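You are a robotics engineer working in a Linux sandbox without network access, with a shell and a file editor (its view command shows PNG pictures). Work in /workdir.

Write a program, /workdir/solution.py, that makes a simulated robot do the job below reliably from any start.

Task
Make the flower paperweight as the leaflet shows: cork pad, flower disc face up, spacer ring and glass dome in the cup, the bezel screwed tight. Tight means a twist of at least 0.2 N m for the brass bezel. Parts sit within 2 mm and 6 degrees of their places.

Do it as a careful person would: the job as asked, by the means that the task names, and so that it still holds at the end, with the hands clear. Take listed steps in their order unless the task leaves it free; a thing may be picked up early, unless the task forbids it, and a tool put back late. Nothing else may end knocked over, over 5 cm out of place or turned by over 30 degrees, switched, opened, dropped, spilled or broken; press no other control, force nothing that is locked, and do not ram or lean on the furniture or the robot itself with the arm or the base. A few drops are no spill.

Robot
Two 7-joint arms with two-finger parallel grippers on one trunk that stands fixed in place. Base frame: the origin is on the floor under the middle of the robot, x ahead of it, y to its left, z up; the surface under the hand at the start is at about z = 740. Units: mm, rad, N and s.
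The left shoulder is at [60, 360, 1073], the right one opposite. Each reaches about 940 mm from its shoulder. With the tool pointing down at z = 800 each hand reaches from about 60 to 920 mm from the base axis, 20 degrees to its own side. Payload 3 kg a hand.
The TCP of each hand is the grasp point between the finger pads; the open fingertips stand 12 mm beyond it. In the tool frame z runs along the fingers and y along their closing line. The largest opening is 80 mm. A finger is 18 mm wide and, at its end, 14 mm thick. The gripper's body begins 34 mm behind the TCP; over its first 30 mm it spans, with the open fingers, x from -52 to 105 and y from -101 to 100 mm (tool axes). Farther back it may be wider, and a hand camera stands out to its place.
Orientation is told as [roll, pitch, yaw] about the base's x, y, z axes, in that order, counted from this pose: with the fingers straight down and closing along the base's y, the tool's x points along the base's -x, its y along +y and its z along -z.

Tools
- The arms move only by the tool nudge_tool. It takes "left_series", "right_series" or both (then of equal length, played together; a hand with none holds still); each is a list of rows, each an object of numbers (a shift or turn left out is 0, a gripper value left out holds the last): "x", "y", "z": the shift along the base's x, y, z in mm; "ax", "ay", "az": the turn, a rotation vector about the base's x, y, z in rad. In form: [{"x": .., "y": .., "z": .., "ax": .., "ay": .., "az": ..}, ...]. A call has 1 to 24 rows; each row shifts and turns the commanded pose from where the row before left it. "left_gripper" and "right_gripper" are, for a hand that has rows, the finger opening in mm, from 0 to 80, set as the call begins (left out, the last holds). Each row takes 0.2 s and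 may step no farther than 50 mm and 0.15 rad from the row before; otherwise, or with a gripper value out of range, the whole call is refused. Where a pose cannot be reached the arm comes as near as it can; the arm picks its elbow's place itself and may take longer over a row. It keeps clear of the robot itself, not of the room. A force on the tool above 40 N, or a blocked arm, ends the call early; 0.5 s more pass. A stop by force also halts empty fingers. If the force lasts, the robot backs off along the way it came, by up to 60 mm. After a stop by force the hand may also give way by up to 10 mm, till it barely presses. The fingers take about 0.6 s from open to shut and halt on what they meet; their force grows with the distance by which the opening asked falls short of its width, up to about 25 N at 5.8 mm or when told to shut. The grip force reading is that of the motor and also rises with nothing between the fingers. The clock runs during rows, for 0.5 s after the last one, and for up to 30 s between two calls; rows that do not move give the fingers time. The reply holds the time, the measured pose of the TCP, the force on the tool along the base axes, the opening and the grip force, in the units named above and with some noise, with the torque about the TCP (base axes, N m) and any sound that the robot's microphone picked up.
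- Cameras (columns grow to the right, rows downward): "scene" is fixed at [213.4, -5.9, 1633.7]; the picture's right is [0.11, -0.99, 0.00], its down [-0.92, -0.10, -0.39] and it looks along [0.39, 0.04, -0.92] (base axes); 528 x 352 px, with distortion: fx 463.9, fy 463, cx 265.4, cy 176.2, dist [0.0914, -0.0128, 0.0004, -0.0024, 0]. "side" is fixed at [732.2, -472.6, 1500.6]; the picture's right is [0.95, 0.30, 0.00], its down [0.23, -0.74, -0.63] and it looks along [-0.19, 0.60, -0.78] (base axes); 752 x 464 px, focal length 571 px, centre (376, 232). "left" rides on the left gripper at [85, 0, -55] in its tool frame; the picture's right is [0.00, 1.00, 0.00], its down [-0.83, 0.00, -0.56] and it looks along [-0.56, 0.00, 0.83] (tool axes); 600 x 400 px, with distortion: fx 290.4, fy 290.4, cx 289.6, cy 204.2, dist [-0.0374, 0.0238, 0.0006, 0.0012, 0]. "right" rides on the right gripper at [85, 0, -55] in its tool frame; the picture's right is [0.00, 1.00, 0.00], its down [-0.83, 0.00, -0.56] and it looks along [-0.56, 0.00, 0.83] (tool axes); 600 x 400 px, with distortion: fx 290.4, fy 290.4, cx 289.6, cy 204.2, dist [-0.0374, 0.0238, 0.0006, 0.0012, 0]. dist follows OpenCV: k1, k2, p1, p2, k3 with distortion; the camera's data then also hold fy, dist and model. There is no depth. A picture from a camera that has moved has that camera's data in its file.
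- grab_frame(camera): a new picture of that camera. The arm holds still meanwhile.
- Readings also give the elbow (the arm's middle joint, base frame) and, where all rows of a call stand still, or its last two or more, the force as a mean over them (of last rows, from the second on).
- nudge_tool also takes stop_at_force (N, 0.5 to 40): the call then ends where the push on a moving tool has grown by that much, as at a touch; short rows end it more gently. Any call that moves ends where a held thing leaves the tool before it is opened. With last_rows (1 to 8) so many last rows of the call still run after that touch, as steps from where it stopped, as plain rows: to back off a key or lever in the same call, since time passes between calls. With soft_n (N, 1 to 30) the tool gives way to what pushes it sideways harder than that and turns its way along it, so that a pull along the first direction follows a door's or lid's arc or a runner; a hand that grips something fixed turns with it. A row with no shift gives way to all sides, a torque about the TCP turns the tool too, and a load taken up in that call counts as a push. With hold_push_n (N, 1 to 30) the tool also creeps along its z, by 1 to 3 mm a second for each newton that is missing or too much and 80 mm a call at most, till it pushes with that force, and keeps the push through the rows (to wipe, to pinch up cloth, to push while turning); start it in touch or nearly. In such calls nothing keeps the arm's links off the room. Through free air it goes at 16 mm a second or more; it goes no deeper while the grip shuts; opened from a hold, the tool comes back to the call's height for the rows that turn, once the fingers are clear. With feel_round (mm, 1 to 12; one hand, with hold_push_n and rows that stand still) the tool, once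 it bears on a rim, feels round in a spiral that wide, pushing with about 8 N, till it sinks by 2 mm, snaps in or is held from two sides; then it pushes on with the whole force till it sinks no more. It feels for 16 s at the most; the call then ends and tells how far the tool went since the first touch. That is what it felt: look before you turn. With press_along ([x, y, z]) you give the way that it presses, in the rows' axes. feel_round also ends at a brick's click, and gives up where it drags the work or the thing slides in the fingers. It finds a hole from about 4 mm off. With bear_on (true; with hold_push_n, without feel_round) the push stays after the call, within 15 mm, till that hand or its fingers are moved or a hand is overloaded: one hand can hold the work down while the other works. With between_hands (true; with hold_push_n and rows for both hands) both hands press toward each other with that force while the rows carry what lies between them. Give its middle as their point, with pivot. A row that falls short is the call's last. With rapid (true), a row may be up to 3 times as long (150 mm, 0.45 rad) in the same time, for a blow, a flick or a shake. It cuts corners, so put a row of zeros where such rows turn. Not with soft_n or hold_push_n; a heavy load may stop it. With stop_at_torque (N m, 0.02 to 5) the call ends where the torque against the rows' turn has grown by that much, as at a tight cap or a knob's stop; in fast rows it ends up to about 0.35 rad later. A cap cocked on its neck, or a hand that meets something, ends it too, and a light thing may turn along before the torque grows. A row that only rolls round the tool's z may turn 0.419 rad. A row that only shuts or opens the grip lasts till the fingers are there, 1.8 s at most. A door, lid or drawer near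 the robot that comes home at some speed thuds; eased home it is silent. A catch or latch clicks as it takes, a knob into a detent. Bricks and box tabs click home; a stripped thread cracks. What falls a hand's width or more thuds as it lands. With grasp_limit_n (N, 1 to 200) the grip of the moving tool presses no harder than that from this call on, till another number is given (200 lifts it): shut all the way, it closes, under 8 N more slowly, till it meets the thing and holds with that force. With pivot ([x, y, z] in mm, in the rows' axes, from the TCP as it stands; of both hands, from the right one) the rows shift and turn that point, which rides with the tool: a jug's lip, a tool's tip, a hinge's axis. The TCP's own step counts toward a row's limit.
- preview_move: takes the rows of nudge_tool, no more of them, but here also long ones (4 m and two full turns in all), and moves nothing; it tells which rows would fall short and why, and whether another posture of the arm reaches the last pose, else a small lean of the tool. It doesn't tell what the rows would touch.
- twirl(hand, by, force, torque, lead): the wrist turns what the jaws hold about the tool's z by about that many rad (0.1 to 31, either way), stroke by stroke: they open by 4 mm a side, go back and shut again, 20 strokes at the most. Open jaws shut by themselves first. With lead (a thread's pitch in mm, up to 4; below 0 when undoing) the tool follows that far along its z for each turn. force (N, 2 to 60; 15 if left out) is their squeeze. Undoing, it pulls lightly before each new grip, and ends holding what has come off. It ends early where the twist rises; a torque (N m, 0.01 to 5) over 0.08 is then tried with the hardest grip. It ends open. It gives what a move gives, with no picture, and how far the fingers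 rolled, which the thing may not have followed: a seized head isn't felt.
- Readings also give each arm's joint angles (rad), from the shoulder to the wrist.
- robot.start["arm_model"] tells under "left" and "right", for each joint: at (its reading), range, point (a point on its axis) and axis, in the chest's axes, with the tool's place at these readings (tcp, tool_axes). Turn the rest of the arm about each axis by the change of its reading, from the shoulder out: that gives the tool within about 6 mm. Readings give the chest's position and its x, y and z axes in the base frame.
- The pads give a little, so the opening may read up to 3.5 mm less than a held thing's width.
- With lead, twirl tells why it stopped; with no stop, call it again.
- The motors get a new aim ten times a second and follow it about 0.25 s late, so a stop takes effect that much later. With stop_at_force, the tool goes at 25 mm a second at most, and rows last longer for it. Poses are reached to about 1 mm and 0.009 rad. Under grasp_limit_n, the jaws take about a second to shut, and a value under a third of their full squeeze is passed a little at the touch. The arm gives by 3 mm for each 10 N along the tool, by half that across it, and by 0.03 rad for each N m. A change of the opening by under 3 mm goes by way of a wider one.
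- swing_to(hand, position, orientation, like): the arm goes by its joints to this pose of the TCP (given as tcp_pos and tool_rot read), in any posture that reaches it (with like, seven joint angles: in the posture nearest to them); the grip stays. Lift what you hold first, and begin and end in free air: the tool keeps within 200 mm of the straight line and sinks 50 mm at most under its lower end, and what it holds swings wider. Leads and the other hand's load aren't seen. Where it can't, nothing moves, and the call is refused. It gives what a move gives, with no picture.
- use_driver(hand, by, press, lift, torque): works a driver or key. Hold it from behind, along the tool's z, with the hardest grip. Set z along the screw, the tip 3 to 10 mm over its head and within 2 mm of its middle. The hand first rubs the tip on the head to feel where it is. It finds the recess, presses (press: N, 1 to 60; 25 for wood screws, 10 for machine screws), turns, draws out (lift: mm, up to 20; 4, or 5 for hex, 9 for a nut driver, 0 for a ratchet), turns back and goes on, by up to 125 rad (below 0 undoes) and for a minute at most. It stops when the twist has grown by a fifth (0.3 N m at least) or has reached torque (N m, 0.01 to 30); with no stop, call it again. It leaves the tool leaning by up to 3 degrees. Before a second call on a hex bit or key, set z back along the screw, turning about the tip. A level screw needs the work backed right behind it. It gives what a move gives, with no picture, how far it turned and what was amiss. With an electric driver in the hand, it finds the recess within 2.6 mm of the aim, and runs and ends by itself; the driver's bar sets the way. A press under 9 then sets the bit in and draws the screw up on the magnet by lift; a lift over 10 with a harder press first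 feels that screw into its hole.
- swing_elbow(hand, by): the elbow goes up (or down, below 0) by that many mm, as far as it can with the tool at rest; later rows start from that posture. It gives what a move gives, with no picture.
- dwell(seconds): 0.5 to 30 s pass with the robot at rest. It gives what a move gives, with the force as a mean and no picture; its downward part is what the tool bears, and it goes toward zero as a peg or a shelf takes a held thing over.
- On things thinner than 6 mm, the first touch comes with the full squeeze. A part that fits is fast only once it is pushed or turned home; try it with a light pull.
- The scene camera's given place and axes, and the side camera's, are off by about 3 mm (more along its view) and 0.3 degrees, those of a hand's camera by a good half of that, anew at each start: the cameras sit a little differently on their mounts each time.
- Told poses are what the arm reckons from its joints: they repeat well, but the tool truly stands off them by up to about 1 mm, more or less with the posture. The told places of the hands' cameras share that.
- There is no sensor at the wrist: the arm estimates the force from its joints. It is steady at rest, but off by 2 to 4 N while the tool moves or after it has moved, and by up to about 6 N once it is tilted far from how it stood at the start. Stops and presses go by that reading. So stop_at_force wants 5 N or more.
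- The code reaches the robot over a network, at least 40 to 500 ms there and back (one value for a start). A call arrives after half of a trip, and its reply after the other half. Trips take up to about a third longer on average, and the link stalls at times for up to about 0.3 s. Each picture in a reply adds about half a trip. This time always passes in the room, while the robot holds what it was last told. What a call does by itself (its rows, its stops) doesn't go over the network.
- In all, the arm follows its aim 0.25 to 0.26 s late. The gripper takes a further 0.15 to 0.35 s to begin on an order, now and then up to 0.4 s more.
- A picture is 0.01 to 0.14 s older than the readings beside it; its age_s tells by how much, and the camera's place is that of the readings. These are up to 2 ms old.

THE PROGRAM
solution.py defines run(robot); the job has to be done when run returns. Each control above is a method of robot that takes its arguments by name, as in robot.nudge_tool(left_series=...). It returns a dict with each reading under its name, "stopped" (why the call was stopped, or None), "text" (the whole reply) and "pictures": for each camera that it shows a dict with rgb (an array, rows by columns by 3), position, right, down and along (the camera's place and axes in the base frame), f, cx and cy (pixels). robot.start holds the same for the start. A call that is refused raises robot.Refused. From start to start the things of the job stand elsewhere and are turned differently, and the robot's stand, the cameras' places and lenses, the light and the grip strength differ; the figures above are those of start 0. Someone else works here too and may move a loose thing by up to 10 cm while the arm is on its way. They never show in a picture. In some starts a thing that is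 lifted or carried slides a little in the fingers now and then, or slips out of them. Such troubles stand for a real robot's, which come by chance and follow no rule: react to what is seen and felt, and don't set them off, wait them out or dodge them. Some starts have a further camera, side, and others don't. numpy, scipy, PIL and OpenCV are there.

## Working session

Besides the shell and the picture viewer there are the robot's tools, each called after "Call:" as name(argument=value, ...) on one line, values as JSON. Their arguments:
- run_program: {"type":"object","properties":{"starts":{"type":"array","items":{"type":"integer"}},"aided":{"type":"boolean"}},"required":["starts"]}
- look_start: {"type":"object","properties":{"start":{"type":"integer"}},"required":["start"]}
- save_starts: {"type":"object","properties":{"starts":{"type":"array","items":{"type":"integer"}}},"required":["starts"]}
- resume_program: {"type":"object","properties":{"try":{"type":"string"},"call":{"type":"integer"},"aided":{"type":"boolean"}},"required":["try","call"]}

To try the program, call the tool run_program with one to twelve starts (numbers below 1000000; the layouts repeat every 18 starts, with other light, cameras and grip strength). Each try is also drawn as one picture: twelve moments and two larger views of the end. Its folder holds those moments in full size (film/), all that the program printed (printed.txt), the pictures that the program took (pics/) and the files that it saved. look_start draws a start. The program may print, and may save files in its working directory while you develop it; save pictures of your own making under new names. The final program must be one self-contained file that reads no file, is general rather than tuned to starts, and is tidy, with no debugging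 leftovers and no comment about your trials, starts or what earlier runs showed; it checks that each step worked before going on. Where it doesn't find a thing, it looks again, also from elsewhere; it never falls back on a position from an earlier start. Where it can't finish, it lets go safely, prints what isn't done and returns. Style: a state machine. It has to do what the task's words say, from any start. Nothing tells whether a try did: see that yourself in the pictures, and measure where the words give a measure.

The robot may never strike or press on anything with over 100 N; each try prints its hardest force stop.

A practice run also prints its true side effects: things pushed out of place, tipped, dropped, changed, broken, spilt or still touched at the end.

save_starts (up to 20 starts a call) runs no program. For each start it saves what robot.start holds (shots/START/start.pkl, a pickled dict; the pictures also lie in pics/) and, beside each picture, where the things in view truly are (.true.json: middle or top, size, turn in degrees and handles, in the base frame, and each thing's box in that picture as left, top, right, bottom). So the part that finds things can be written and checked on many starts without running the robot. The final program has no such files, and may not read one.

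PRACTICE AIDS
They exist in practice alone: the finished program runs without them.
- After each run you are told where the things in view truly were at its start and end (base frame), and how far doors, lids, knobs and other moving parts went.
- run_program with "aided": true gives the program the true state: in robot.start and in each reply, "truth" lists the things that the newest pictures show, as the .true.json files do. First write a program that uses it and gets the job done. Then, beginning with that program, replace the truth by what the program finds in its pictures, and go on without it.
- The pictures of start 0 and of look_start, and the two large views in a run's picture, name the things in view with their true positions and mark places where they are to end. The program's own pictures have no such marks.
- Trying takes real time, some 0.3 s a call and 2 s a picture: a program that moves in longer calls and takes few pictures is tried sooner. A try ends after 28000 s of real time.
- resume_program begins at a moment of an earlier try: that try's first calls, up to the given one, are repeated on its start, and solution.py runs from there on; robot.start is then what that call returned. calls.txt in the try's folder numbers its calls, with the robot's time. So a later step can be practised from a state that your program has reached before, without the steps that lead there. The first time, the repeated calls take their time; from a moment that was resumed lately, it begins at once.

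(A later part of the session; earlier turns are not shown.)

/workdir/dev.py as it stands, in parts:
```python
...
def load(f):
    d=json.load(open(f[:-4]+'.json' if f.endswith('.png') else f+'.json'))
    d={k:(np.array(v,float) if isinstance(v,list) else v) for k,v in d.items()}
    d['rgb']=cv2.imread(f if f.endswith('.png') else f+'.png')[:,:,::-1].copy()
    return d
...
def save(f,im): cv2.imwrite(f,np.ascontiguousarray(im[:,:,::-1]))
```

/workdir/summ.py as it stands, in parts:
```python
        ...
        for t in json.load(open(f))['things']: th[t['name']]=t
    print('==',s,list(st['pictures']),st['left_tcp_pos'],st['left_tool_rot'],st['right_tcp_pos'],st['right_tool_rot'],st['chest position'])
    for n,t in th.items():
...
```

```bash
cd /workdir; cut -c1-400 runs/003*/printed.txt | head -70; ls runs/003*/pics
```

```text
[500, -450, 1050] 1.8 [499.5, -450.0, 1049.9] [0.003, 0.0, 0.0] [0.1, 0.8, 0.4] [-0.05, -0.07, -0.05] 80.2 0.0 None
[560, 60, 800] 4.0 [559.9, 60.0, 800.3] [0.002, 0.004, 0.004] [-0.3, -0.7, -0.2] [-0.16, -0.05, -0.12] 0.0 19.2 None
dwell 5.3 [559.5, 59.8, 800.1] [0.0, 0.004, 0.002] [-0.2, -0.5, -0.3] [0.01, -0.06, -0.07] 0.0 19.6 None
dwell 6.4 [559.5, 59.8, 800.1] [0.0, 0.004, 0.002] [0.0, -0.5, -0.2] [0.04, -0.03, -0.05] 0.0 19.6 None
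dwell 7.5 [559.5, 59.8, 800.1] [0.0, 0.004, 0.002] [-0.2, -0.5, -0.2] [0.06, -0.03, -0.01] 0.0 18.9 None
[560.2, 60, 800] 8.3 [559.5, 59.8, 800.1] [0.0, 0.004, 0.002] [-0.3, -0.6, -0.1] [0.08, -0.01, 0.01] 0.0 19.3 None
[560.4, 60, 800] 9.1 [559.5, 59.8, 800.1] [0.0, 0.004, 0.002] [-0.3, -0.7, -0.2] [0.08, -0.01, -0.01] 0.0 20.0 None
[560.6, 60, 800] 10.0 [560.7, 60.1, 800.2] [0.0, 0.004, 0.002] [-0.8, -0.7, -0.1] [-0.01, -0.08, -0.05] 0.0 19.1 None
[560.8, 60, 800] 10.8 [560.7, 60.1, 800.1] [0.0, 0.004, 0.002] [-0.8, -0.6, 0.1] [0.0, -0.07, -0.01] 0.0 18.7 None
[561.0, 60, 800] 11.6 [560.7, 60.1, 800.2] [0.0, 0.004, 0.002] [-0.5, -0.9, 0.0] [0.02, -0.01, -0.02] 0.0 19.1 None
[560.8, 60, 800] 12.4 [560.7, 60.1, 800.1] [0.0, 0.004, 0.002] [-0.5, -0.9, -0.2] [0.01, -0.02, 0.01] 0.0 19.0 None
[560.6, 60, 800] 13.2 [560.7, 60.1, 800.1] [0.0, 0.004, 0.002] [-0.2, -0.5, -0.2] [-0.02, -0.06, 0.03] 0.0 19.4 None
[560.4, 60, 800] 14.0 [560.7, 60.1, 800.2] [0.0, 0.004, 0.002] [-0.3, -0.6, -0.1] [0.0, -0.12, 0.04] 0.0 19.0 None
[560.2, 60, 800] 14.8 [559.6, 59.8, 800.0] [0.0, 0.004, 0.002] [0.2, 0.0, 0.2] [-0.08, -0.01, -0.1] 0.0 19.4 None
[560.0, 60, 800] 15.7 [559.6, 59.8, 800.0] [0.0, 0.004, 0.002] [0.2, -0.2, 0.3] [-0.09, -0.05, -0.09] 0.0 19.2 None
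[560, 60.2, 800] 16.5 [559.6, 59.8, 800.0] [0.0, 0.004, 0.002] [0.3, -0.1, 0.1] [-0.05, 0.0, -0.11] 0.0 19.3 None
[560, 60.4, 800] 17.3 [559.6, 59.8, 800.0] [0.0, 0.004, 0.002] [0.1, -0.1, 0.1] [-0.09, -0.02, -0.12] 0.0 19.5 None
[560, 60.6, 800] 18.1 [559.6, 59.8, 800.0] [0.0, 0.004, 0.002] [0.3, 0.1, 0.0] [-0.06, 0.02, -0.14] 0.0 19.5 None
[560, 60.8, 800] 19.0 [559.5, 60.9, 799.9] [0.0, 0.004, 0.002] [0.3, -0.3, -0.3] [-0.15, -0.07, 0.06] 0.0 19.0 None
[560, 61.0, 800] 19.8 [559.5, 60.9, 800.0] [0.0, 0.004, 0.002] [0.3, -0.1, -0.3] [-0.19, -0.1, 0.05] 0.0 19.4 None
[560, 61, 799.8] 20.6 [559.5, 60.9, 800.0] [0.0, 0.004, 0.002] [0.2, -0.3, -0.1] [-0.18, -0.07, -0.01] 0.0 19.1 None
[560, 61, 799.6] 21.4 [559.6, 60.9, 799.1] [0.0, 0.004, 0.002] [0.2, 0.4, 0.5] [-0.1, -0.24, 0.03] 0.0 19.2 None
[560, 61, 799.4] 22.2 [559.5, 60.9, 799.2] [0.0, 0.004, 0.002] [0.2, 0.5, 0.5] [-0.11, -0.22, 0.02] 0.0 19.2 None
[560, 61, 799.2] 23.1 [559.5, 60.9, 799.2] [0.0, 0.004, 0.002] [0.2, 0.3, 0.5] [-0.08, -0.19, -0.02] 0.0 19.4 None
[560, 61, 799.0] 23.9 [559.5, 60.9, 799.2] [0.0, 0.004, 0.002] [0.3, 0.4, 0.4] [-0.06, -0.16, -0.03] 0.0 20.0 None
[560, 60, 765] 25.1 [559.4, 60.0, 764.8] [0.0, 0.004, 0.002] [-1.1, -0.2, -0.3] [-0.08, -0.2, -0.08] 0.0 19.2 None
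[560, 60, 745] 29.0 [559.4, 59.9, 752.5] [0.0, 0.004, 0.002] [-0.6, -0.2, -1.1] [-0.11, -0.09, 0.05] 0.0 19.8 stopped in row 15 (left hand): the force on the tool changed by as much as was asked; the commanded pose now lies on the row's line, as far along as the tool got
['t: 29.0', 'left_tcp_pos: [559.4, 59.9, 752.5]'] ['chest position: [0.0, 0.1, 1072.9]', 'chest axes: [[1.0, 0.0, 0.0], [0.0, 1.0, 0.0], [0.0, 0.0, 1.0]]', "stopped in row 15 (left hand): the force on the tool changed by as much as was asked; the commanded pose now lies on the row's line, as far along as the tool got"]
t: 29.0
left_tcp_pos: [559.4, 59.9, 752.5]
left_tool_rot: [0.0, 0.004, 0.002]
left_ft_force: [-0.6, -0.2, -1.1]
left_ft_torque: [-0.11, -0.09, 0.05]
left_width: 0.0
left_gripper_force: 19.8
left_joint angles: [0.412, 0.661, 0.117, 2.046, -0.164, 0.445, 0.654]
left_elbow: [293.0, 248.1, 1272.0]
right_tcp_pos: [499.5, -450.0, 1049.7]
right_tool_rot: [0.0, 0.001, 0.0]
right_ft_force: [-0.5, 0.3, 0.8]
right_ft_torque: [0.02, -0.13, 0.06]
right_width: 80.2
right_gripper_force: 0.0
right_joint angles: [-0.052, -0.274, -0.143, 2.426, -0.045, 0.99, -0.166]
right_elbow: [52.0, -370.8, 1398.9]
left joints allow a turn about the tool's z of: [4.887, -2.094]
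chest position: [0.0, 0.1, 1072.9]
chest axes: [[1.0, 0.0, 0.0], [0.0, 1.0, 0.0], [0.0, 0.0, 1.0]]
stopped in row 15 (left hand): the force on the tool changed by as much as was asked; the commanded pose now lies on the row's line, as far along as the tool got
dwell 30.1 [559.5, 59.9, 752.5] [0.0, 0.004, 0.002] [-0.7, -0.4, -1.0] [-0.18, -0.16, -0.03] 0.0 18.8 None
dwell 31.2 [559.5, 59.9, 752.5] [0.0, 0.004, 0.002] [-0.6, -0.5, -0.8] [-0.12, -0.16, 0.01] 0.0 19.7 None
[560, 60, 758] 32.4 [560.6, 60.1, 758.1] [0.002, -0.005, 0.002] [-1.2, -0.4, -0.5] [-0.08, -0.24, -0.03] 0.0 18.7 None
[560, 60, 755] 33.6 [560.4, 60.1, 754.9] [0.002, -0.005, 0.002] [-0.7, -0.5, -0.4] [-0.14, -0.19, -0.03] 0.0 19.1 None
[560, 60, 754] 34.9 [560.7, 60.2, 753.8] [0.002, -0.005, 0.002] [-1.2, -0.7, -0.2] [0.0, -0.19, 0.15] 0.0 19.7 None
[560, 60, 753] 36.1 [560.5, 60.1, 752.6] [0.002, -0.005, 0.002] [-1.4, -1.0, -0.3] [0.06, -0.2, -0.03] 0.0 19.3 None
[560, 60, 752.5] 37.3 [560.5, 60.1, 752.7] [0.002, -0.005, 0.002] [-1.4, -1.0, -0.1] [0.08, -0.24, -0.08] 0.0 19.2 None
[560, 60, 752] 38.5 [560.6, 60.1, 752.2] [0.0, -0.005, 0.002] [-0.9, -0.5, 1.8] [-0.01, -0.14, 0.09] 0.0 18.9 None
[560, 60, 751.5] 39.7 [560.6, 60.1, 752.2] [0.0, -0.005, 0.002] [-1.4, -0.5, 2.9] [-0.01, -0.09, 0.04] 0.0 19.0 None
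[560, 60, 751] 40.9 [560.6, 60.1, 752.2] [0.0, -0.005, 0.002] [-1.6, -0.4, 2.9] [-0.02, -0.14, 0.05] 0.0 18.9 None
[560, 60, 750.5] 42.1 [560.6, 60.1, 752.2] [0.0, -0.005, 0.002] [-2.2, 0.1, 5.0] [0.03, -0.04, 0.07] 0.0 19.4 None
[560, 60, 750] 43.4 [560.6, 60.1, 752.2] [0.0, -0.005, 0.002] [-2.1, 0.2, 5.2] [0.01, -0.03, 0.09] 0.0 19.6 None
[560, 60, 749] 44.6 [560.6, 60.1, 752.2] [0.0, -0.004, 0.002] [-3.0, 0.7, 7.3] [-0.01, -0.06, 0.08] 0.0 19.4 None
[560, 60, 748] 45.8 [560.6, 60.1, 752.2] [0.0, -0.004, 0.002] [-3.9, 1.3, 9.6] [-0.02, -0.05, 0.1] 0.0 19.1 None
[560, 60, 747] 47.1 [560.6, 60.1, 752.2] [0.0, -0.004, 0.002] [-4.6, 1.8, 11.7] [0.0, -0.02, 0.07] 0.0 19.1 None
[560, 60, 748] 48.3 [560.6, 60.1, 752.2] [0.0, -0.004, 0.002] [-4.7, 1.8, 11.9] [0.02, 0.01, 0.06] 0.0 19.5 None
[560, 60, 749] 49.5 [560.6, 60.1, 752.2] [0.0, -0.004, 0.002] [-3.7, 1.3, 9.7] [0.02, 0.0, 0.01] 0.0 19.2 None
[560, 60, 750] 50.7 [560.6, 60.1, 752.2] [0.0, -0.004, 0.002] [-2.9, 0.8, 7.4] [-0.02, 0.03, 0.0] 0.0 19.5 None
[560, 60, 751] 52.0 [560.6, 60.1, 752.2] [0.0, -0.005, 0.002] [-2.1, 0.4, 5.0] [-0.07, -0.02, 0.0] 0.0 19.1 None
[560, 60, 752] 53.1 [560.6, 60.1, 752.2] [0.0, -0.005, 0.002] [-1.3, 0.1, 2.9] [-0.13, -0.12, 0.01] 0.0 19.2 None
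[560, 60, 753] 54.4 [560.5, 60.1, 752.2] [0.002, -0.005, 0.002] [-0.8, -0.6, 0.5] [0.0, -0.1, 0.06] 0.0 18.9 None
000_left.json
000_left.png
000_right.json
000_right.png
000_scene.json
000_scene.png
000_side.json
000_side.png
031_left.json
031_left.png
063_left.json
063_left.png
065_left.json
065_left.png
067_left.json
067_left.png
070_left.json
070_left.png
```

```bash
cd /workdir; cat > solution.py <<'E'
import numpy as np, pickle
from scipy.spatial.transform import Rotation as Rot
K=['x','y','z','ax','ay','az']
def pose(r,h): return np.array(r[h+'_tcp_pos']), Rot.from_euler('xyz',r[h+'_tool_rot'])
def run(robot):
    cmd={h:pose(robot.start,h) for h in('left','right')}
    def path(h,pts,still=0,**k):
        rows=[]
        for p,rpy,n in pts:
            p0,R0=cmd[h]; R=Rot.from_euler('xyz',rpy)
            d=np.array(p)-p0; w=(R*R0.inv()).as_rotvec()
            n=int(max(n,np.ceil(np.linalg.norm(d)/40),np.ceil(np.linalg.norm(w)/.14)))
            rows+=[dict(zip(K,map(float,np.r_[d,w]/n)))]*n
            cmd[h]=(np.array(p,float),R)
        r=robot.nudge_tool(**{h+'_series':rows+[{'x':0}]*still},**k)
        return r,np.round(np.array(r[h+'_tcp_pos'])-p,1)
    Z=(0,0,0)
    path('right',[([500,-450,1050],Z,1)])
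    for c,rpy in (([560,60,800],Z),([720,-40,830],(0,-.15,0))):
        path('left',[(c,rpy,1)])
        c=np.array(c,float)
        for name,hop,n in (('hop4',[0,0,4],2),('hop12',[0,0,12],4)):
            out=[]
            for d in ([0,0,0],[.2,0,0],[.4,0,0],[.4,.2,0],[.4,.4,0],[.4,.4,.2],[.4,.4,.4],[0,0,0]):
                r,e=path('left',[(c+d+hop,rpy,1),(c+d+hop,rpy,1),(c+d,rpy,n)],still=2)
                out.append(str(e.tolist())+str(r['left_tool_rot'][1]))
            print(name,' '.join(out))
        out=[]
        for k in range(1,12):
            r,e=path('left',[(c-[0,0,1.5*k],rpy,1)],still=2); out.append(str(e.tolist())+str(r['left_tool_rot'][1]))
        print('steps',' '.join(out))
        print('dwell',robot.dwell(seconds=3)['left_tcp_pos'],r['left_tcp_pos'])
E
```

```text
(no output)
```

Call:
run_program(starts=[0])

```text
start 0: the program ran to its end; ended at 104 s after 59 calls; force stops 0; side effects: none; picture: runs/004_start0/film.png
truly, at the start (base frame, mm): marble base middle [630.0, -59.0, 757.0], turned -133.0 degrees; cork pad middle [607.0, 180.0, 754.0], turned -107.0 degrees; flower disc middle [535.0, 202.0, 753.0], turned -107.0 degrees; spacer ring middle [679.0, 157.0, 753.0], turned -107.0 degrees; glass dome middle [672.0, -184.0, 755.0], turned -8.0 degrees; brass bezel middle [529.0, -207.0, 746.0], turned -144.0 degrees; letter t block middle [630.0, -320.0, 752.0], turned -93.0 degrees; letter n block middle [560.0, -385.0, 752.0], turned -92.0 degrees; disc rest middle [607.0, 180.0, 746.0], turned -107.0 degrees; letter h block middle [635.0, -385.0, 752.0], turned -86.0 degrees; fern block middle [706.0, -355.0, 752.0], turned -88.0 degrees; leaflet middle [844.0, 10.0, 873.0], turned -90.0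 degrees; type chase middle [650.0, -530.0, 747.0], turned -90.0 degrees
truly, at the end (base frame, mm): marble base middle [630.0, -59.0, 757.0], turned -133.0 degrees; cork pad middle [607.0, 180.0, 754.0], turned -107.0 degrees; flower disc middle [535.0, 202.0, 753.0], turned -107.0 degrees; spacer ring middle [679.0, 157.0, 753.0], turned -107.0 degrees; glass dome middle [672.0, -184.0, 755.0], turned -8.0 degrees; brass bezel middle [529.0, -207.0, 746.0], turned -144.0 degrees; leaflet middle [844.0, 10.0, 873.0], turned -90.0 degrees; disc rest middle [607.0, 180.0, 746.0], turned -107.0 degrees; letter t block middle [630.0, -320.0, 752.0], turned -93.0 degrees; letter n block middle [560.0, -385.0, 752.0], turned -92.0 degrees; fern block middle [706.0, -355.0, 752.0], turned -88.0 degrees; letter h block middle [635.0, -385.0, 752.0], turned -86.0 degrees; type chase middle [650.0, -530.0, 747.0], turned -90.0 degrees; leaflet middle [847.0, -530.0, 873.0], turned -90.0 degrees; daisy block middle [706.0, -695.0, 752.0], turned -88.0 degrees
hop4 [-0.7, -0.3, -0.1]0.0 [-0.4, -0.4, 0.0]0.0 [-0.6, -0.4, 0.1]0.0 [-0.6, -0.5, -0.2]0.0 [-0.6, -0.5, -0.2]0.0 [-0.6, -0.6, 0.1]0.0 [-0.6, -0.6, 0.0]0.0 [-0.2, -0.2, 0.0]0.0
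hop12 [-0.2, -0.1, 0.1]0.0 [-0.4, -0.1, -0.2]0.0 [-0.6, -0.1, -0.1]0.0 [-0.4, -0.2, -0.3]0.0 [-0.5, -0.4, -0.1]0.0 [-0.5, -0.3, 0.1]0.0 [-0.4, 0.0, 0.2]0.0 [-0.3, 0.0, 0.4]0.0
steps [-0.4, -0.3, -0.2]0.0 [-0.3, -0.1, 0.0]0.0 [-0.4, -0.1, -0.6]0.0 [-0.2, -0.1, -0.1]0.0 [-0.2, -0.3, 0.0]0.0 [-0.1, 0.0, 0.1]0.0 [-0.2, 0.0, -0.6]0.0 [0.1, -0.2, -0.1]0.0 [-0.1, -0.2, -0.5]0.0 [-0.1, -0.1, 0.1]0.0 [0.1, -0.1, -0.5]0.0
dwell [560.1, 59.9, 783.1] [560.1, 59.9, 783.0]
hop4 [-0.8, 0.0, -0.5]-0.148 [-0.3, -0.1, -0.5]-0.148 [-0.6, -0.1, -0.3]-0.148 [-0.5, -0.4, -0.1]-0.148 [-0.7, -0.5, -0.2]-0.148 [-0.8, -0.5, -0.3]-0.148 [-0.6, -0.5, 0.1]-0.148 [-0.6, -0.4, -0.4]-0.148
hop12 [-0.6, -0.3, -0.6]-0.148 [-0.8, -0.4, -0.5]-0.148 [-0.9, -0.2, -0.5]-0.148 [-1.0, -0.4, 0.0]-0.148 [-1.1, -0.3, -0.5]-0.148 [-1.0, -0.5, -0.3]-0.148 [-1.1, -0.5, -0.8]-0.148 [-0.8, 0.0, 0.0]-0.148
steps [-0.6, -0.1, -0.8]-0.148 [-0.6, 0.0, 0.1]-0.148 [-0.6, -0.2, 0.0]-0.148 [-0.5, -0.4, 0.1]-0.148 [-0.6, -0.2, -0.4]-0.148 [-0.5, -0.4, -0.2]-0.148 [-0.4, -0.3, -0.2]-0.148 [-0.3, -0.3, -0.6]-0.148 [-0.5, -0.5, -0.2]-0.148 [-0.4, -0.3, 0.1]-0.148 [-0.6, -0.2, -0.4]-0.148
dwell [719.4, -40.2, 813.1] [719.4, -40.2, 813.1]
```

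```bash
cd /workdir; cat > core.py <<'E'
import cv2
import numpy as np
from scipy.spatial.transform import Rotation as Rot

UP = np.array([0.0, 0.0, 1.0])
DOWN_AXES = np.diag([-1.0, 1.0, -1.0])
TIP = 12.0


class View:
    def __init__(self, pic, shift=0.0):
        self.rgb = np.asarray(pic["rgb"], np.float32)
        self.pos = np.array(pic["position"], float) + shift
        self.axes = np.array([pic["right"], pic["down"], pic["along"]], float)
        self.f = np.array([pic["f"], pic.get("fy", pic["f"])], float)
        self.c = np.array([pic["cx"], pic["cy"]], float)
        self.dist = np.array(pic.get("dist", np.zeros(5)), float)

    def project(self, points):
        d = (np.asarray(points, float) - self.pos) @ self.axes.T
        z = np.maximum(d[..., 2], 1.0)
        x, y = np.clip(d[..., 0] / z, -2, 2), np.clip(d[..., 1] / z, -2, 2)
        k1, k2, p1, p2, k3 = self.dist
        r2 = x * x + y * y
        g = 1 + r2 * (k1 + r2 * (k2 + r2 * k3))
        u = x * g + 2 * p1 * x * y + p2 * (r2 + 2 * x * x)
        v = y * g + p1 * (r2 + 2 * y * y) + 2 * p2 * x * y
        return np.stack([u, v], -1) * self.f + self.c

    def inside(self, uv, margin=2):
        h, w = self.rgb.shape[:2]
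        return (uv[..., 0] > margin) & (uv[..., 0] < w - 1 - margin) & (uv[..., 1] > margin) & (uv[..., 1] < h - 1 - margin)

    def sample(self, uv):
        uv = np.asarray(uv, np.float32)
        return cv2.remap(self.rgb, uv[..., 0], uv[..., 1], cv2.INTER_CUBIC, borderMode=cv2.BORDER_REPLICATE)


def outline(view, centre, edges, normal=UP, n=96):
    """Points and tangents of the circles (radius, height, part) that the camera sees of a round thing."""
    to_cam = view.pos - centre
    a = to_cam - normal * (to_cam @ normal)
    a /= np.linalg.norm(a)
    b = np.cross(normal, a)
    t = (np.arange(n) + 0.5) * 2 * np.pi / n
    radial = np.outer(np.cos(t), a) + np.outer(np.sin(t), b)
    points, tangents, which = [], [], []
    for k, (radius, height, part) in enumerate(edges):
        facing = radial @ to_cam - radius
        keep = {"all": np.ones(n, bool), "far": facing < 0, "near": facing > 0}[part]
        points.append(radius * radial[keep] + height * normal)
        tangents.append(np.cross(normal, radial[keep]))
        which.append(np.full(keep.sum(), k))
    return np.vstack(points), np.vstack(tangents), np.concatenate(which)


def edge_profiles(view, points, tangents, reach):
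    uv = view.project(points)
    along = view.project(points + 0.1 * tangents) - uv
    along /= np.linalg.norm(along, axis=1, keepdims=True) + 1e-9
    across = along[:, ::-1] * [1, -1]
    steps = np.arange(-reach - 0.75, reach + 0.76, 0.25)
    grid = uv[:, None] + steps[None, :, None] * across[:, None]
    colour = sum(view.sample(grid + s * along[:, None]) for s in (-1.2, 0, 1.2)) / 3
    slope = np.linalg.norm(colour[:, 6:] - colour[:, :-6], axis=2)
    return uv, across, steps[3:-3], slope


def fit_round(view, centre, edges, free_z=True, tilt=False, normal=UP, reaches=(5, 3, 2, 1.5, 1.5)):
    centre, normal = np.array(centre, float), np.array(normal, float)
    for reach in reaches:
        offsets, tangents, which = outline(view, centre, edges, normal)
        uv, across, steps, slope = edge_profiles(view, centre + offsets, tangents, reach)
        k = np.argmax(slope * np.exp(-0.5 * (steps / reach) ** 2), 1)
        good = (k > 0) & (k < len(steps) - 1) & view.inside(uv)
        k = np.clip(k, 1, len(steps) - 2)
        rows = np.arange(len(k))
        for _ in range(3):
            k = np.clip(k + np.sign(slope[rows, k + 1] - slope[rows, k - 1]).astype(int) * (np.maximum(slope[rows, k + 1], slope[rows, k - 1]) > slope[rows, k]), 1, len(steps) - 2)
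        lo, mid, hi = slope[rows, k - 1], slope[rows, k], slope[rows, k + 1]
        good &= (mid >= lo) & (mid >= hi) & (mid > 6)
        found = steps[k] + 0.125 * (lo - hi) / np.minimum(lo - 2 * mid + hi, -1e-3)
        found = np.where(good, found, 0)
        moves = [np.eye(3)[i] + 0 * offsets for i in range(3 if free_z else 2)]
        if tilt:
            moves += [np.cross(np.eye(3)[i], offsets) / 20 for i in range(2)]
        jac = np.stack([((view.project(centre + offsets + 0.05 * m) - uv) * across).sum(1) / 0.05 for m in moves], 1)
        base = good * np.minimum(mid / 30, 1)
        step, weight = np.zeros(len(moves)), base
        for scale in np.linspace(reach, max(reach / 4, 0.4), 6):
            step = np.linalg.solve(jac.T @ (jac * weight[:, None]) + 1e-2 * np.eye(len(moves)), jac.T @ (weight * found))
            miss = found - jac @ step
            weight = base / (1 + (miss / scale) ** 2) ** 2
        centre[:3 if free_z else 2] += step[:3 if free_z else 2]
        if tilt:
            normal = Rot.from_rotvec([step[-2] / 20, step[-1] / 20, 0]).apply(normal)
    hit = good & (np.abs(miss) < 0.7)
    return dict(centre=centre, normal=normal, share=hit.mean(), miss=miss, good=good, which=which, uv=uv, across=across, found=found, mid=mid)


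def attitude(yaw, lean=0.0):
    return Rot.from_euler("xyz", [0, -lean, yaw])


class Hand:
    def __init__(self, robot, side):
        self.robot, self.side = robot, side
        self.mount = np.zeros(3)
        self.read(robot.start, resync=True)

    def read(self, reply, resync=False):
        self.reply = reply
        get = lambda name: np.array(reply[f"{self.side}_{name}"], float)
        self.rot = Rot.from_euler("xyz", get("tool_rot"))
        self.tip = get("tcp_pos") - TIP * self.rot.apply(UP)
        self.force, self.torque, self.width = get("ft_force"), get("ft_torque"), float(get("width"))
        if resync:
            self.aim, self.aim_rot = self.tip.copy(), self.rot

    def rows_to(self, tip, rot, step=40.0):
        start = self.aim + TIP * self.aim_rot.apply(UP)
        shift = np.asarray(tip, float) + TIP * rot.apply(UP) - start
        turn = (rot * self.aim_rot.inv()).as_rotvec()
        n = int(max(1, np.ceil(np.linalg.norm(shift) / step), np.ceil(np.linalg.norm(turn) / 0.14)))
        self.aim, self.aim_rot = np.array(tip, float), rot
        return [dict(zip(("x", "y", "z", "ax", "ay", "az"), map(float, np.r_[shift, turn] / n)))] * n

    def send(self, rows, opening=None, **options):
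        if opening is not None:
            options[f"{self.side}_gripper"] = float(opening)
        for k in range(0, len(rows), 24):
            self.read(self.robot.nudge_tool(**{f"{self.side}_series": rows[k:k + 24]}, **options))
            if self.reply["stopped"]:
                self.aim, self.aim_rot = self.tip.copy(), self.rot
                return False
        return True

    def move(self, tip, rot=None, step=40.0, still=1, **options):
        return self.send(self.rows_to(tip, self.aim_rot if rot is None else rot, step) + [{"x": 0.0}] * still, **options)

    def grip(self, opening, **options):
        return self.send([{"x": 0.0}], opening, **options)

    def settle(self, tip, within=(0.2, 0.2, 0.2), tries=8):
        aim = np.array(tip, float)
        for k in range(tries):
            self.send(self.rows_to(aim + 4 * UP, self.aim_rot) + [{"x": 0.0}] + self.rows_to(aim, self.aim_rot, 2.0) + [{"x": 0.0}] * 2)
            error = self.tip - tip
            if (np.abs(error) <= within).all():
                break
            aim -= 0.7 * error
        return k + 1, np.round(error, 2)

    def touch(self, depth, force=5.0):
        """Lower until something is felt, bear on it lightly and return the fingertips' height."""
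        rot = self.aim_rot
        if self.move(self.aim - depth * UP, step=1.0, still=0, stop_at_force=force):
            return None
        self.move(self.aim - 1.2 * UP, rot, still=2)
        return self.tip[2]

    def look(self):
        pic = self.robot.grab_frame(camera=self.side)["pictures"][self.side]
        return View(pic, self.rot.apply(self.mount))
E
cat > t1.py <<'E'
from dev import *
from core import *
np.set_printoptions(precision=2,suppress=True)
P='runs/002_start0/pics/'
disc=lambda t:[(22,0,'far'),(22,-t,'near')]
CUP=[(22.6,0,'all'),(26,0,'far')]
L=[('011_left',(645,-42,777),CUP),('014_left',(645,-42,777),CUP),('016_left',(606,180,760),disc(5)),('019_left',(606,180,760),disc(5)),('021_left',(534,202,757),disc(2)),('016_left',(534,202,757),disc(2)),('023_left',(678,157,758),disc(3)+[(19,0,'near'),(19,-3,'far')]),('029_right',(528,-209,751.5),[(20,0,'all'),(28.5,0,'far')])]
for n,c,E in L:
    v=View(load(P+n)); r=fit_round(v,c,E,reaches=(8,5,3,2,1.5,1.5))
    s=v.f[0]/((r['centre']-v.pos)@v.axes[2])
    print(n,r['centre'],round(r['share'],2),[ (round(float(np.median(r['miss'][r['good']&(r['which']==k)]))/s,2),round(float(np.std(r['miss'][r['good']&(r['which']==k)])),2)) for k in range(len(E))],v.pos)
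E
python3 t1.py
```

```text
011_left [647.25 -42.19 772.41] 0.98 [(np.float64(-0.04), 0.11), (np.float64(0.08), 0.32)] [553.9 -44.  886.3]
014_left [644.55 -42.37 771.98] 0.99 [(np.float64(-0.06), 0.15), (np.float64(0.08), 0.2)] [593.5 -45.5 923.1]
016_left [608.62 179.12 751.31] 0.86 [(np.float64(-0.01), 0.36), (np.float64(0.03), 0.41)] [522.  178.4 907. ]
019_left [609.48 178.97 752.11] 0.83 [(np.float64(0.01), 0.37), (np.float64(0.03), 0.43)] [520.7 180.7 846.9]
021_left [535.15 201.59 752.3 ] 0.99 [(np.float64(-0.01), 0.14), (np.float64(-0.01), 0.25)] [447.5 202.1 845.7]
016_left [535.56 201.47 752.36] 0.78 [(np.float64(-0.0), 0.09), (np.float64(0.01), 0.11)] [522.  178.4 907. ]
023_left [679.17 156.85 752.01] 0.86 [(np.float64(-0.04), 0.22), (np.float64(-0.06), 0.37), (np.float64(0.1), 0.22), (np.float64(0.1), 0.46)] [592.9 156.9 848.2]
029_right [ 527.32 -209.13  751.49] 0.95 [(np.float64(-0.09), 0.19), (np.float64(0.17), 0.31)] [ 444.3 -208.   845.7]
```

```bash
cd /workdir; cat > exp.py <<'E'

def run(robot):
    np.set_printoptions(precision=2,suppress=True)
    L,R=Hand(robot,'left'),Hand(robot,'right')
    R.move([500,-450,1040],attitude(0))
    log=[]
    def snap(h,tag):
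        p=robot.grab_frame(camera=h.side)['pictures'][h.side]
        log.append(dict(tag=tag,pic=p,tip=h.tip.copy(),rot=h.rot.as_matrix()))
    yaw=np.radians(-17)
    for name,c in (('cup',(646,-42,775)),('cork',(607,180,757)),('flower',(535,202,754)),('ring',(679,157,755)),('dome',(672,-184,743)),('bezel',(529,-207,751))):
        c=np.array(c,float)
        L.move(np.r_[L.aim[:2],900],attitude(yaw)); L.move(np.r_[c[:2],900])
        for back,up in ((85,85),(40,40),(0,60),(0,35),(0,8)):
            if name=='dome' and up<30: continue
            L.move(c+attitude(yaw).apply([-back,0,up]),attitude(yaw),still=2); snap(L,name)
        if name=='cup':
            for y in (-1.1,0.5):
                L.move(c+[0,0,35],attitude(y),still=2); snap(L,name)
            L.move(c+[0,0,5],attitude(yaw),opening=44); print('rim',L.touch(12),L.force)
            L.move(c+[0,0,5],attitude(yaw)); L.grip(0); L.move(c+[0,0,-6]); print('floor',L.touch(14),L.force)
            L.move(c+[0,0,35]); L.grip(80)
        if name=='cork':
            L.move(np.r_[c[:2],745],opening=70); print('table',L.touch(12),L.force); L.move(c+[0,0,30],opening=80)
    import pickle; pickle.dump(log,open('log.pkl','wb'))
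E
cat core.py exp.py > solution.py
```

```text
(no output)
```

Call:
run_program(starts=[0])

```text
start 0: the program ran to its end; ended at 97 s after 89 calls; force stops 0; side effects: none; picture: runs/005_start0/film.png
truly, at the start (base frame, mm): marble base middle [630.0, -59.0, 757.0], turned -133.0 degrees; cork pad middle [607.0, 180.0, 754.0], turned -107.0 degrees; flower disc middle [535.0, 202.0, 753.0], turned -107.0 degrees; spacer ring middle [679.0, 157.0, 753.0], turned -107.0 degrees; glass dome middle [672.0, -184.0, 755.0], turned -8.0 degrees; brass bezel middle [529.0, -207.0, 746.0], turned -144.0 degrees; letter t block middle [630.0, -320.0, 752.0], turned -93.0 degrees; letter n block middle [560.0, -385.0, 752.0], turned -92.0 degrees; disc rest middle [607.0, 180.0, 746.0], turned -107.0 degrees; letter h block middle [635.0, -385.0, 752.0], turned -86.0 degrees; fern block middle [706.0, -355.0, 752.0], turned -88.0 degrees; leaflet middle [844.0, 10.0, 873.0], turned -90.0 degrees; type chase middle [650.0, -530.0, 747.0], turned -90.0 degrees
truly, at the end (base frame, mm): marble base middle [630.0, -59.0, 757.0], turned -133.0 degrees; cork pad middle [607.0, 180.0, 754.0], turned -107.0 degrees; flower disc middle [535.0, 202.0, 753.0], turned -107.0 degrees; spacer ring middle [679.0, 157.0, 753.0], turned -107.0 degrees; glass dome middle [672.0, -184.0, 755.0], turned -8.0 degrees; brass bezel middle [529.0, -207.0, 746.0], turned -144.0 degrees; letter t block middle [630.0, -320.0, 752.0], turned -93.0 degrees; letter n block middle [560.0, -385.0, 752.0], turned -92.0 degrees; letter h block middle [635.0, -385.0, 752.0], turned -86.0 degrees; fern block middle [706.0, -355.0, 752.0], turned -88.0 degrees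; type chase middle [650.0, -530.0, 747.0], turned -90.0 degrees; leaflet middle [844.0, 10.0, 873.0], turned -90.0 degrees; disc rest middle [607.0, 180.0, 746.0], turned -107.0 degrees; leaflet middle [847.0, -530.0, 873.0], turned -90.0 degrees; daisy block middle [706.0, -695.0, 752.0], turned -88.0 degrees
rim 775.2000059999996 [-1.   0.3  2.8]
floor 763.4000299999794 [-1.2 -0.4  3.1]
table 740.3000539999595 [-0.5  0.   1.9]
```

```bash
cd /workdir; cat > t2.py <<'E'
from dev import *
from core import *
import pickle
np.set_printoptions(precision=2,suppress=True,linewidth=200,legacy='1.25')
log=pickle.load(open('runs/005_start0/log.pkl','rb'))
disc=lambda t,r=22:[(r,0,'far'),(r,-t,'near')]
M={'cup':((646,-42,772.5),[(22.6,0,'all'),(26,0,'far')]),'cork':((608.5,179,753),disc(5)),'flower':((535,201.5,752),disc(2)),'ring':((679,157,752),disc(3)+[(19,0,'near'),(19,-3,'far')]),'dome':((672,-184,741),[(22,0,'near'),(19,0,'near')]),'bezel':((529,-207,749),[(20,0,'all'),(28.5,0,'far')])}
tiles={}
for e in log:
    v=View(e['pic']); c,E=M[e['tag']]
    r=fit_round(v,c,E,reaches=(5,3,2,1.5,1.5))
    d=np.linalg.norm(r['centre']-v.pos); s=v.f[0]/d
    print(e['tag'],r['centre'],round(r['share'],2),[ (round(float(np.median(r['miss'][r['good']&(r['which']==k)]))/s,2),round(float(np.std(r['miss'][r['good']&(r['which']==k)])),2)) for k in range(len(E))],r['centre']-v.pos,round(d))
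    u=v.project(r['centre']); k=7
    im=cv2.warpAffine(e['pic']['rgb'],np.float32([[k/2,0,280-u[0]*k/2],[0,k/2,200-u[1]*k/2]]),(560,400),flags=cv2.INTER_CUBIC)
    for p in r['uv'][::2]:
        q=((p-u)*k/2+[280,200]); cv2.circle(im,(int(q[0]+.5),int(q[1]+.5)),1,(255,0,0),-1)
    if e['tag']!='cup' or len(tiles.get('cup',[]))<5: tiles.setdefault(e['tag'],[]).append(im[::-1,::-1])
ims=[t[-1] for t in tiles.values()]
save('pics/a.png',np.vstack([np.hstack(ims[:3]),np.hstack(ims[3:])]))
E
python3 t2.py
```

```text
cup [647.37 -43.07 771.22] 1.0 [(-0.04, 0.11), (0.08, 0.21)] [ 165.17  -50.87 -157.18] 234
cup [647.21 -42.92 771.98] 1.0 [(-0.03, 0.11), (0.08, 0.22)] [ 122.31  -37.92 -111.22] 170
cup [647.02 -42.89 772.27] 1.0 [(-0.05, 0.11), (0.09, 0.15)] [  83.92  -25.79 -131.73] 158
cup [647.11 -42.9  772.14] 1.0 [(-0.04, 0.15), (0.06, 0.16)] [  84.41  -25.7  -106.16] 138
cup [647.16 -43.09 772.53] 0.98 [(-0.05, 0.19), (0.08, 0.19)] [ 83.66 -25.69 -79.27] 118
cup [646.07 -43.9  772.2 ] 0.98 [(-0.05, 0.26), (0.09, 0.24)] [  40.67  -77.4  -106.5 ] 138
cup [647.07 -41.39 772.26] 1.0 [(-0.04, 0.14), (0.08, 0.18)] [  76.57   41.31 -106.84] 138
cork [611.2  177.33 749.87] 0.86 [(-0.01, 0.24), (0.05, 0.37)] [ 168.1   -52.27 -160.83] 238
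cork [610.04 177.64 751.51] 0.94 [(-0.02, 0.28), (0.06, 0.35)] [ 123.44  -38.76 -113.69] 172
cork [608.44 178.21 751.65] 0.93 [(-0.02, 0.34), (0.07, 0.41)] [  83.94  -26.99 -133.55] 160
cork [608.64 177.77 752.09] 0.88 [(-0.02, 0.44), (0.07, 0.37)] [  84.84  -26.83 -108.11] 140
cork [609.22 177.85 752.3 ] 0.76 [(-0.01, 0.39), (0.04, 0.54)] [ 84.72 -27.15 -80.7 ] 120
flower [533.9  201.27 753.03] 0.86 [(-0.03, 0.14), (-0.1, 0.51)] [ 163.7   -50.13 -154.97] 231
flower [534.4  201.28 752.69] 0.96 [(-0.01, 0.15), (-0.01, 0.32)] [ 121.5   -36.92 -110.01] 168
flower [534.99 201.13 752.57] 0.98 [(-0.0, 0.11), (0.02, 0.34)] [  83.09  -25.47 -130.13] 156
flower [534.89 201.09 752.55] 0.95 [(-0.01, 0.14), (-0.02, 0.31)] [  82.89  -25.41 -105.25] 136
flower [534.98 201.17 752.42] 0.99 [(-0.01, 0.15), (-0.01, 0.31)] [ 83.28 -25.13 -78.18] 117
ring [679.55 155.99 751.18] 0.87 [(-0.0, 0.11), (-0.03, 0.22), (0.05, 0.24), (0.0, 0.41)] [ 165.25  -50.71 -157.42] 234
ring [679.08 155.93 752.12] 0.94 [(-0.03, 0.16), (-0.02, 0.17), (0.06, 0.25), (0.01, 0.29)] [ 122.08  -37.47 -111.58] 170
ring [678.71 156.31 752.13] 0.9 [(-0.04, 0.31), (-0.05, 0.33), (0.07, 0.32), (0.04, 0.41)] [  83.91  -25.59 -131.47] 158
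ring [679.33 156.16 751.96] 0.95 [(-0.03, 0.15), (-0.03, 0.44), (0.08, 0.23), (0.03, 0.23)] [  83.33  -25.84 -106.54] 138
ring [678.86 156.09 752.16] 0.93 [(-0.05, 0.15), (-0.03, 0.27), (0.09, 0.34), (0.05, 0.34)] [ 83.86 -25.51 -79.24] 118
dome [ 671.69 -184.4   741.8 ] 1.0 [(-0.02, 0.07), (0.01, 0.09)] [ 164.79  -69.3  -154.6 ] 236
dome [ 672.15 -184.68  741.5 ] 1.0 [(-0.02, 0.11), (0.01, 0.14)] [ 122.75  -55.98 -110.2 ] 174
dome [ 671.82 -184.33  742.14] 0.96 [(0.04, 0.18), (-0.03, 0.31)] [  84.22  -43.83 -129.56] 161
dome [ 672.25 -184.39  741.78] 0.93 [(0.03, 0.26), (-0.04, 0.31)] [  85.95  -45.79 -104.92] 143
bezel [ 528.62 -208.19  748.59] 1.0 [(-0.05, 0.14), (0.16, 0.29)] [ 164.82  -69.19 -155.71] 237
bezel [ 528.61 -207.89  748.93] 1.0 [(-0.09, 0.15), (0.19, 0.22)] [ 122.41  -56.19 -110.77] 174
bezel [ 529.09 -208.18  749.03] 0.99 [(-0.12, 0.17), (0.19, 0.2)] [  83.79  -44.78 -130.67] 162
bezel [ 528.79 -208.01  749.02] 0.99 [(-0.15, 0.21), (0.19, 0.2)] [  84.09  -44.21 -105.48] 142
bezel [ 528.74 -208.06  749.29] 0.88 [(-0.09, 0.19), (0.22, 0.41)] [ 84.04 -44.06 -77.71] 123
```

View /workdir/pics/a.png

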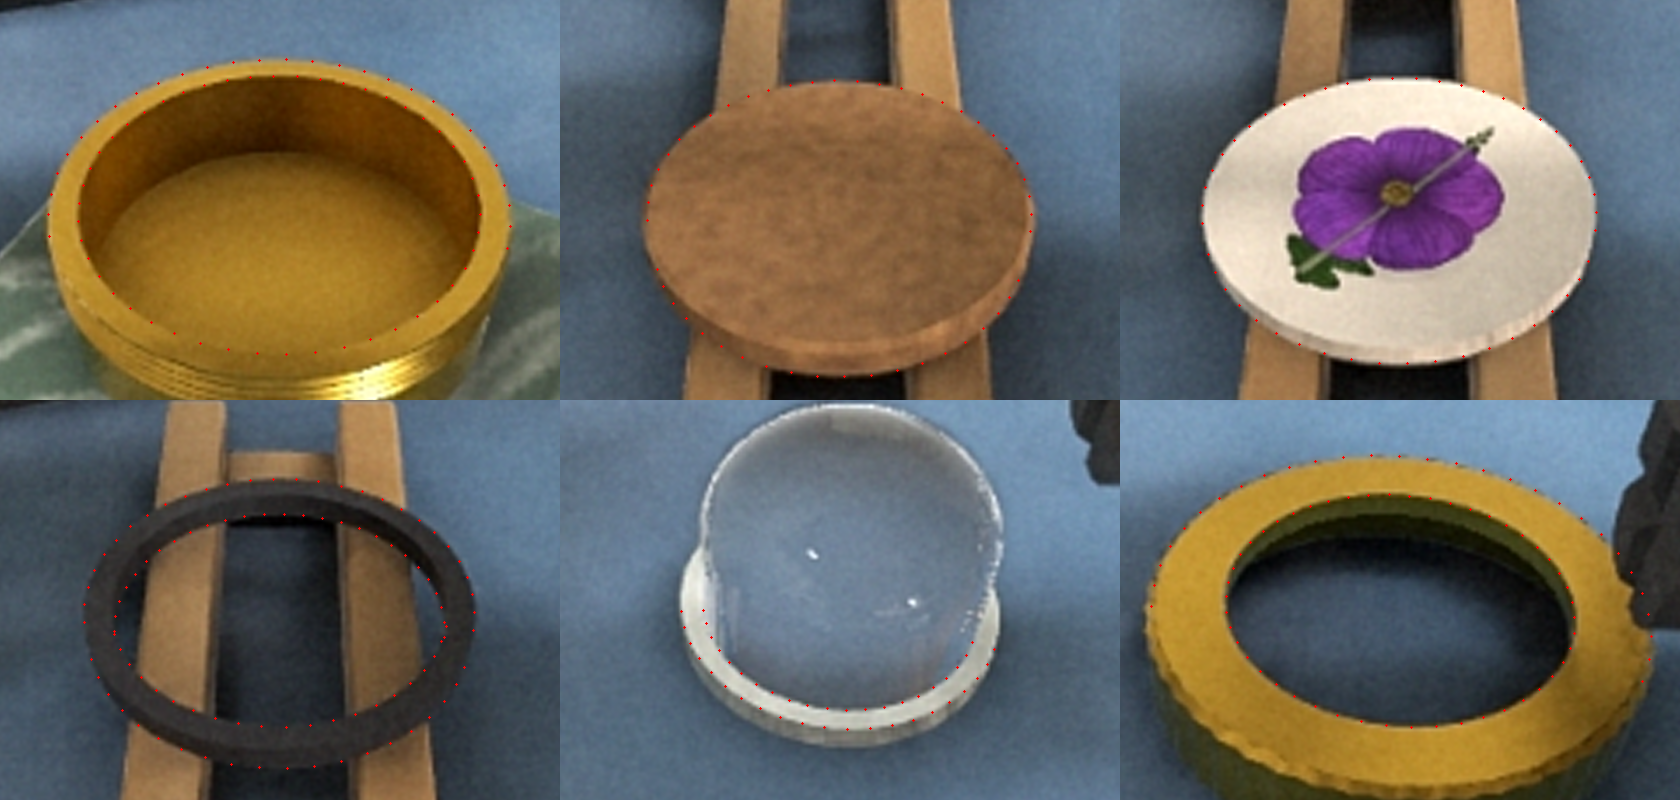

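```bash
cd /workdir; cat > t3.py <<'E'
from dev import *
from core import *
import pickle
from scipy.optimize import least_squares
np.set_printoptions(precision=2,suppress=True,linewidth=200,legacy='1.25')
log=pickle.load(open('runs/005_start0/log.pkl','rb'))
disc=lambda t,r=22:[(r,0,'far'),(r,-t,'near')]
M={'cup':((646,-42,772.5),[(22.6,0,'all'),(26.1,0,'far')]),'cork':((608.5,179,753),disc(4)),'flower':((535,201.5,752),disc(2)),'ring':((679,157,752),disc(3)+[(19,0,'near'),(19,-3,'far')]),'dome':((672,-184,741),[(22,0,'near'),(19,0,'near')]),'bezel':((529,-207,749),[(20,0,'all'),(28.7,0,'far')])}
obs=[]
for e in log:
    v=View(e['pic']); c,E=M[e['tag']]
    r=fit_round(v,c,E,reaches=(5,3,2,1.5,1.5,1.5))
    off,tan,which=outline(v,r['centre'],E)
    if len(off)!=len(r['uv']): continue
    g=r['good']&(abs(r['miss'])<.9)
    rad=np.cross(tan,UP)
    obs.append((e,which[g],rad[g],(r['uv']+r['found'][:,None]*r['across'])[g],r['across'][g]))
names=list(M)
Z={'cup':775.2,'cork':754.7,'flower':753.2,'ring':753.7,'dome':743.2,'bezel':751.7}
S0={'cup':[22.3,25.7],'cork':[22,2],'flower':[22,1],'ring':[22,1.5,19,1.5],'dome':[22,19,0],'bezel':[20,28.7,0]}
def shape(n,s):
    if n=='cup': return [(s[0],0),(s[1],0)]
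    if n in('dome','bezel'): return [(s[0],s[2]),(s[1],s[2])]
    o=[(s[0],s[1]),(s[0],-s[1])]
    return o+[(s[2],s[3]),(s[2],-s[3])] if n=='ring' else o
x0=[0]*6
ix={}
for n in names: ix[n]=len(x0); x0+=list(M[n][0][:2])+S0[n]+[0]
def res(x):
    out=[x[3:6]/.003*.3]
    for e,which,rad,uv,ac in obs:
        n=e['tag']; p=x[ix[n]:ix[n]+3+len(S0[n])]
        v=View.__new__(View); v.__dict__=e.setdefault('v',View(e['pic'])).__dict__.copy()
        v.pos=v.pos+e['rot']@x[:3]; v.axes=Rot.from_rotvec(e['rot']@x[3:6]).apply(v.axes)
        sh=np.array(shape(n,p[2:]))[which]
        P=np.r_[p[:2],Z[n]+p[-1]]+rad*sh[:,:1]+UP*sh[:,1:]
        out.append(((v.project(P)-uv)*ac).sum(1))
    out.append([x[ix[n]+2+len(S0[n])]/.2 for n in names])
    return np.concatenate(out)
s=least_squares(res,np.array(x0,float),loss='soft_l1',f_scale=.3)
print(s.x[:3],s.x[3:6]*57.3,np.std(s.fun))
for n in names: print(n,s.x[ix[n]:ix[n]+3+len(S0[n])])
E
python3 t3.py
```

```text
[-2.03  0.24  2.17] [-0.08 -0.23  0.08] 0.3757182916145449
cup [645.35 -42.14  22.59  25.83  -0.03]
cork [605.02 179.4   21.65   1.99   0.34]
flower [534.07 201.63  22.01   1.38   0.02]
ring [677.14 156.94  21.99   1.47  18.87   1.48  -0.12]
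dome [ 670.64 -183.77   22.     19.02    1.17   -0.  ]
bezel [ 528.03 -207.7    20.28   28.42   -0.62    0.  ]
```

```bash
cd /workdir; cat > exp.py <<'E'

CUP=[(22.55,0,'all'),(25.85,0,'far')]
SH={'cork':([(21.8,2.0,'far'),(21.8,-2.0,'near')],5),'flower':([(22,1.1,'far'),(22,-1.1,'near')],2),
    'ring':([(22,1.5,'far'),(22,-1.5,'near'),(18.9,1.5,'near'),(18.9,-1.5,'far')],3)}
def run(robot):
    np.set_printoptions(precision=2,suppress=True,legacy='1.25')
    L,R=Hand(robot,'left'),Hand(robot,'right')
    R.move([500,-450,1040],attitude(0))
    yaw=np.radians(-17); A=attitude(yaw)
    cup=np.array([645,-42,775.])
    L.move(np.r_[cup[:2],850],A)
    seen=[]
    for y in (yaw+.8,yaw-.8):
        L.move(cup+35*UP,attitude(y),still=2); seen.append((L.rot.as_matrix(),fit_round(L.look(),cup,CUP,reaches=(8,5,3,2,1.5,1.5))['centre']))
    L.move(cup+5*UP,A,opening=44); rim=L.touch(12)
    (R1,c1),(R2,c2)=seen
    t=np.linalg.solve((R1-R2)[:2,:2],(c2-c1)[:2]); L.mount=np.r_[t,rim-(c1[2]+c2[2])/2]
    cup=c1+R1@L.mount
    print('mount',L.mount,'cup',cup,rim)
    L.move(cup+25*UP,opening=64)
    for name,c,prot in (('cork',(606,180),2.2),('flower',(535,202),0.7),('ring',(678,157),1.3)):
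        E,th=SH[name]
        c=np.r_[c,752.2+th/2]
        L.move(np.r_[c[:2],800],A); L.move(c+25*UP,still=2)
        f=fit_round(L.look(),c,E,free_z=False); c=f['centre']; print(name,'on rest',c,f['share'])
        L.move(np.r_[c[:2],744]); table=L.touch(10); print('table',table)
        print(L.settle(np.r_[c[:2],table+12+prot],(.6,.6,.15)))
        z0=L.tip[2]
        L.grip(0,grasp_limit_n=12); print('width',L.width,L.reply['left_gripper_force'],L.tip,L.force)
        L.move(L.aim+45*UP,step=15)
        L.move(cup+38*UP,still=2)
        v=L.look()
        guess=L.tip+UP*(table+12+th/2-z0)
        f=fit_round(v,guess,E); g=fit_round(v,guess,E,free_z=False); h=fit_round(v,guess,E,tilt=True)
        inv=L.rot.inv()
        print('in hand expect',guess-L.tip,'free',inv.apply(f['centre']-L.tip),f['share'],'fixed',inv.apply(g['centre']-L.tip),g['share'],'tilt',inv.apply(h['centre']-L.tip),h['normal']*57.3,h['share'],L.width)
        k=fit_round(v,cup,CUP); k2=fit_round(v,cup,CUP,free_z=False); print('cup',k['centre'],k['share'],k2['centre'])
        off=g['centre']-L.tip; goal=np.r_[(k2['centre']-off)[:2],rim+prot+1.2]
        L.move(goal+4*UP,step=15)
        print(L.settle(goal,(.15,.15,.6)))
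        L.look()
        z=L.touch(8); print('touch',z-rim,L.tip-goal,L.force)
        L.look()
        L.grip(54); print(L.tip-goal,L.force)
        L.move(cup+25*UP,opening=64,still=2); L.look()
E
cat core.py exp.py > solution.py
```

```text
(no output)
```

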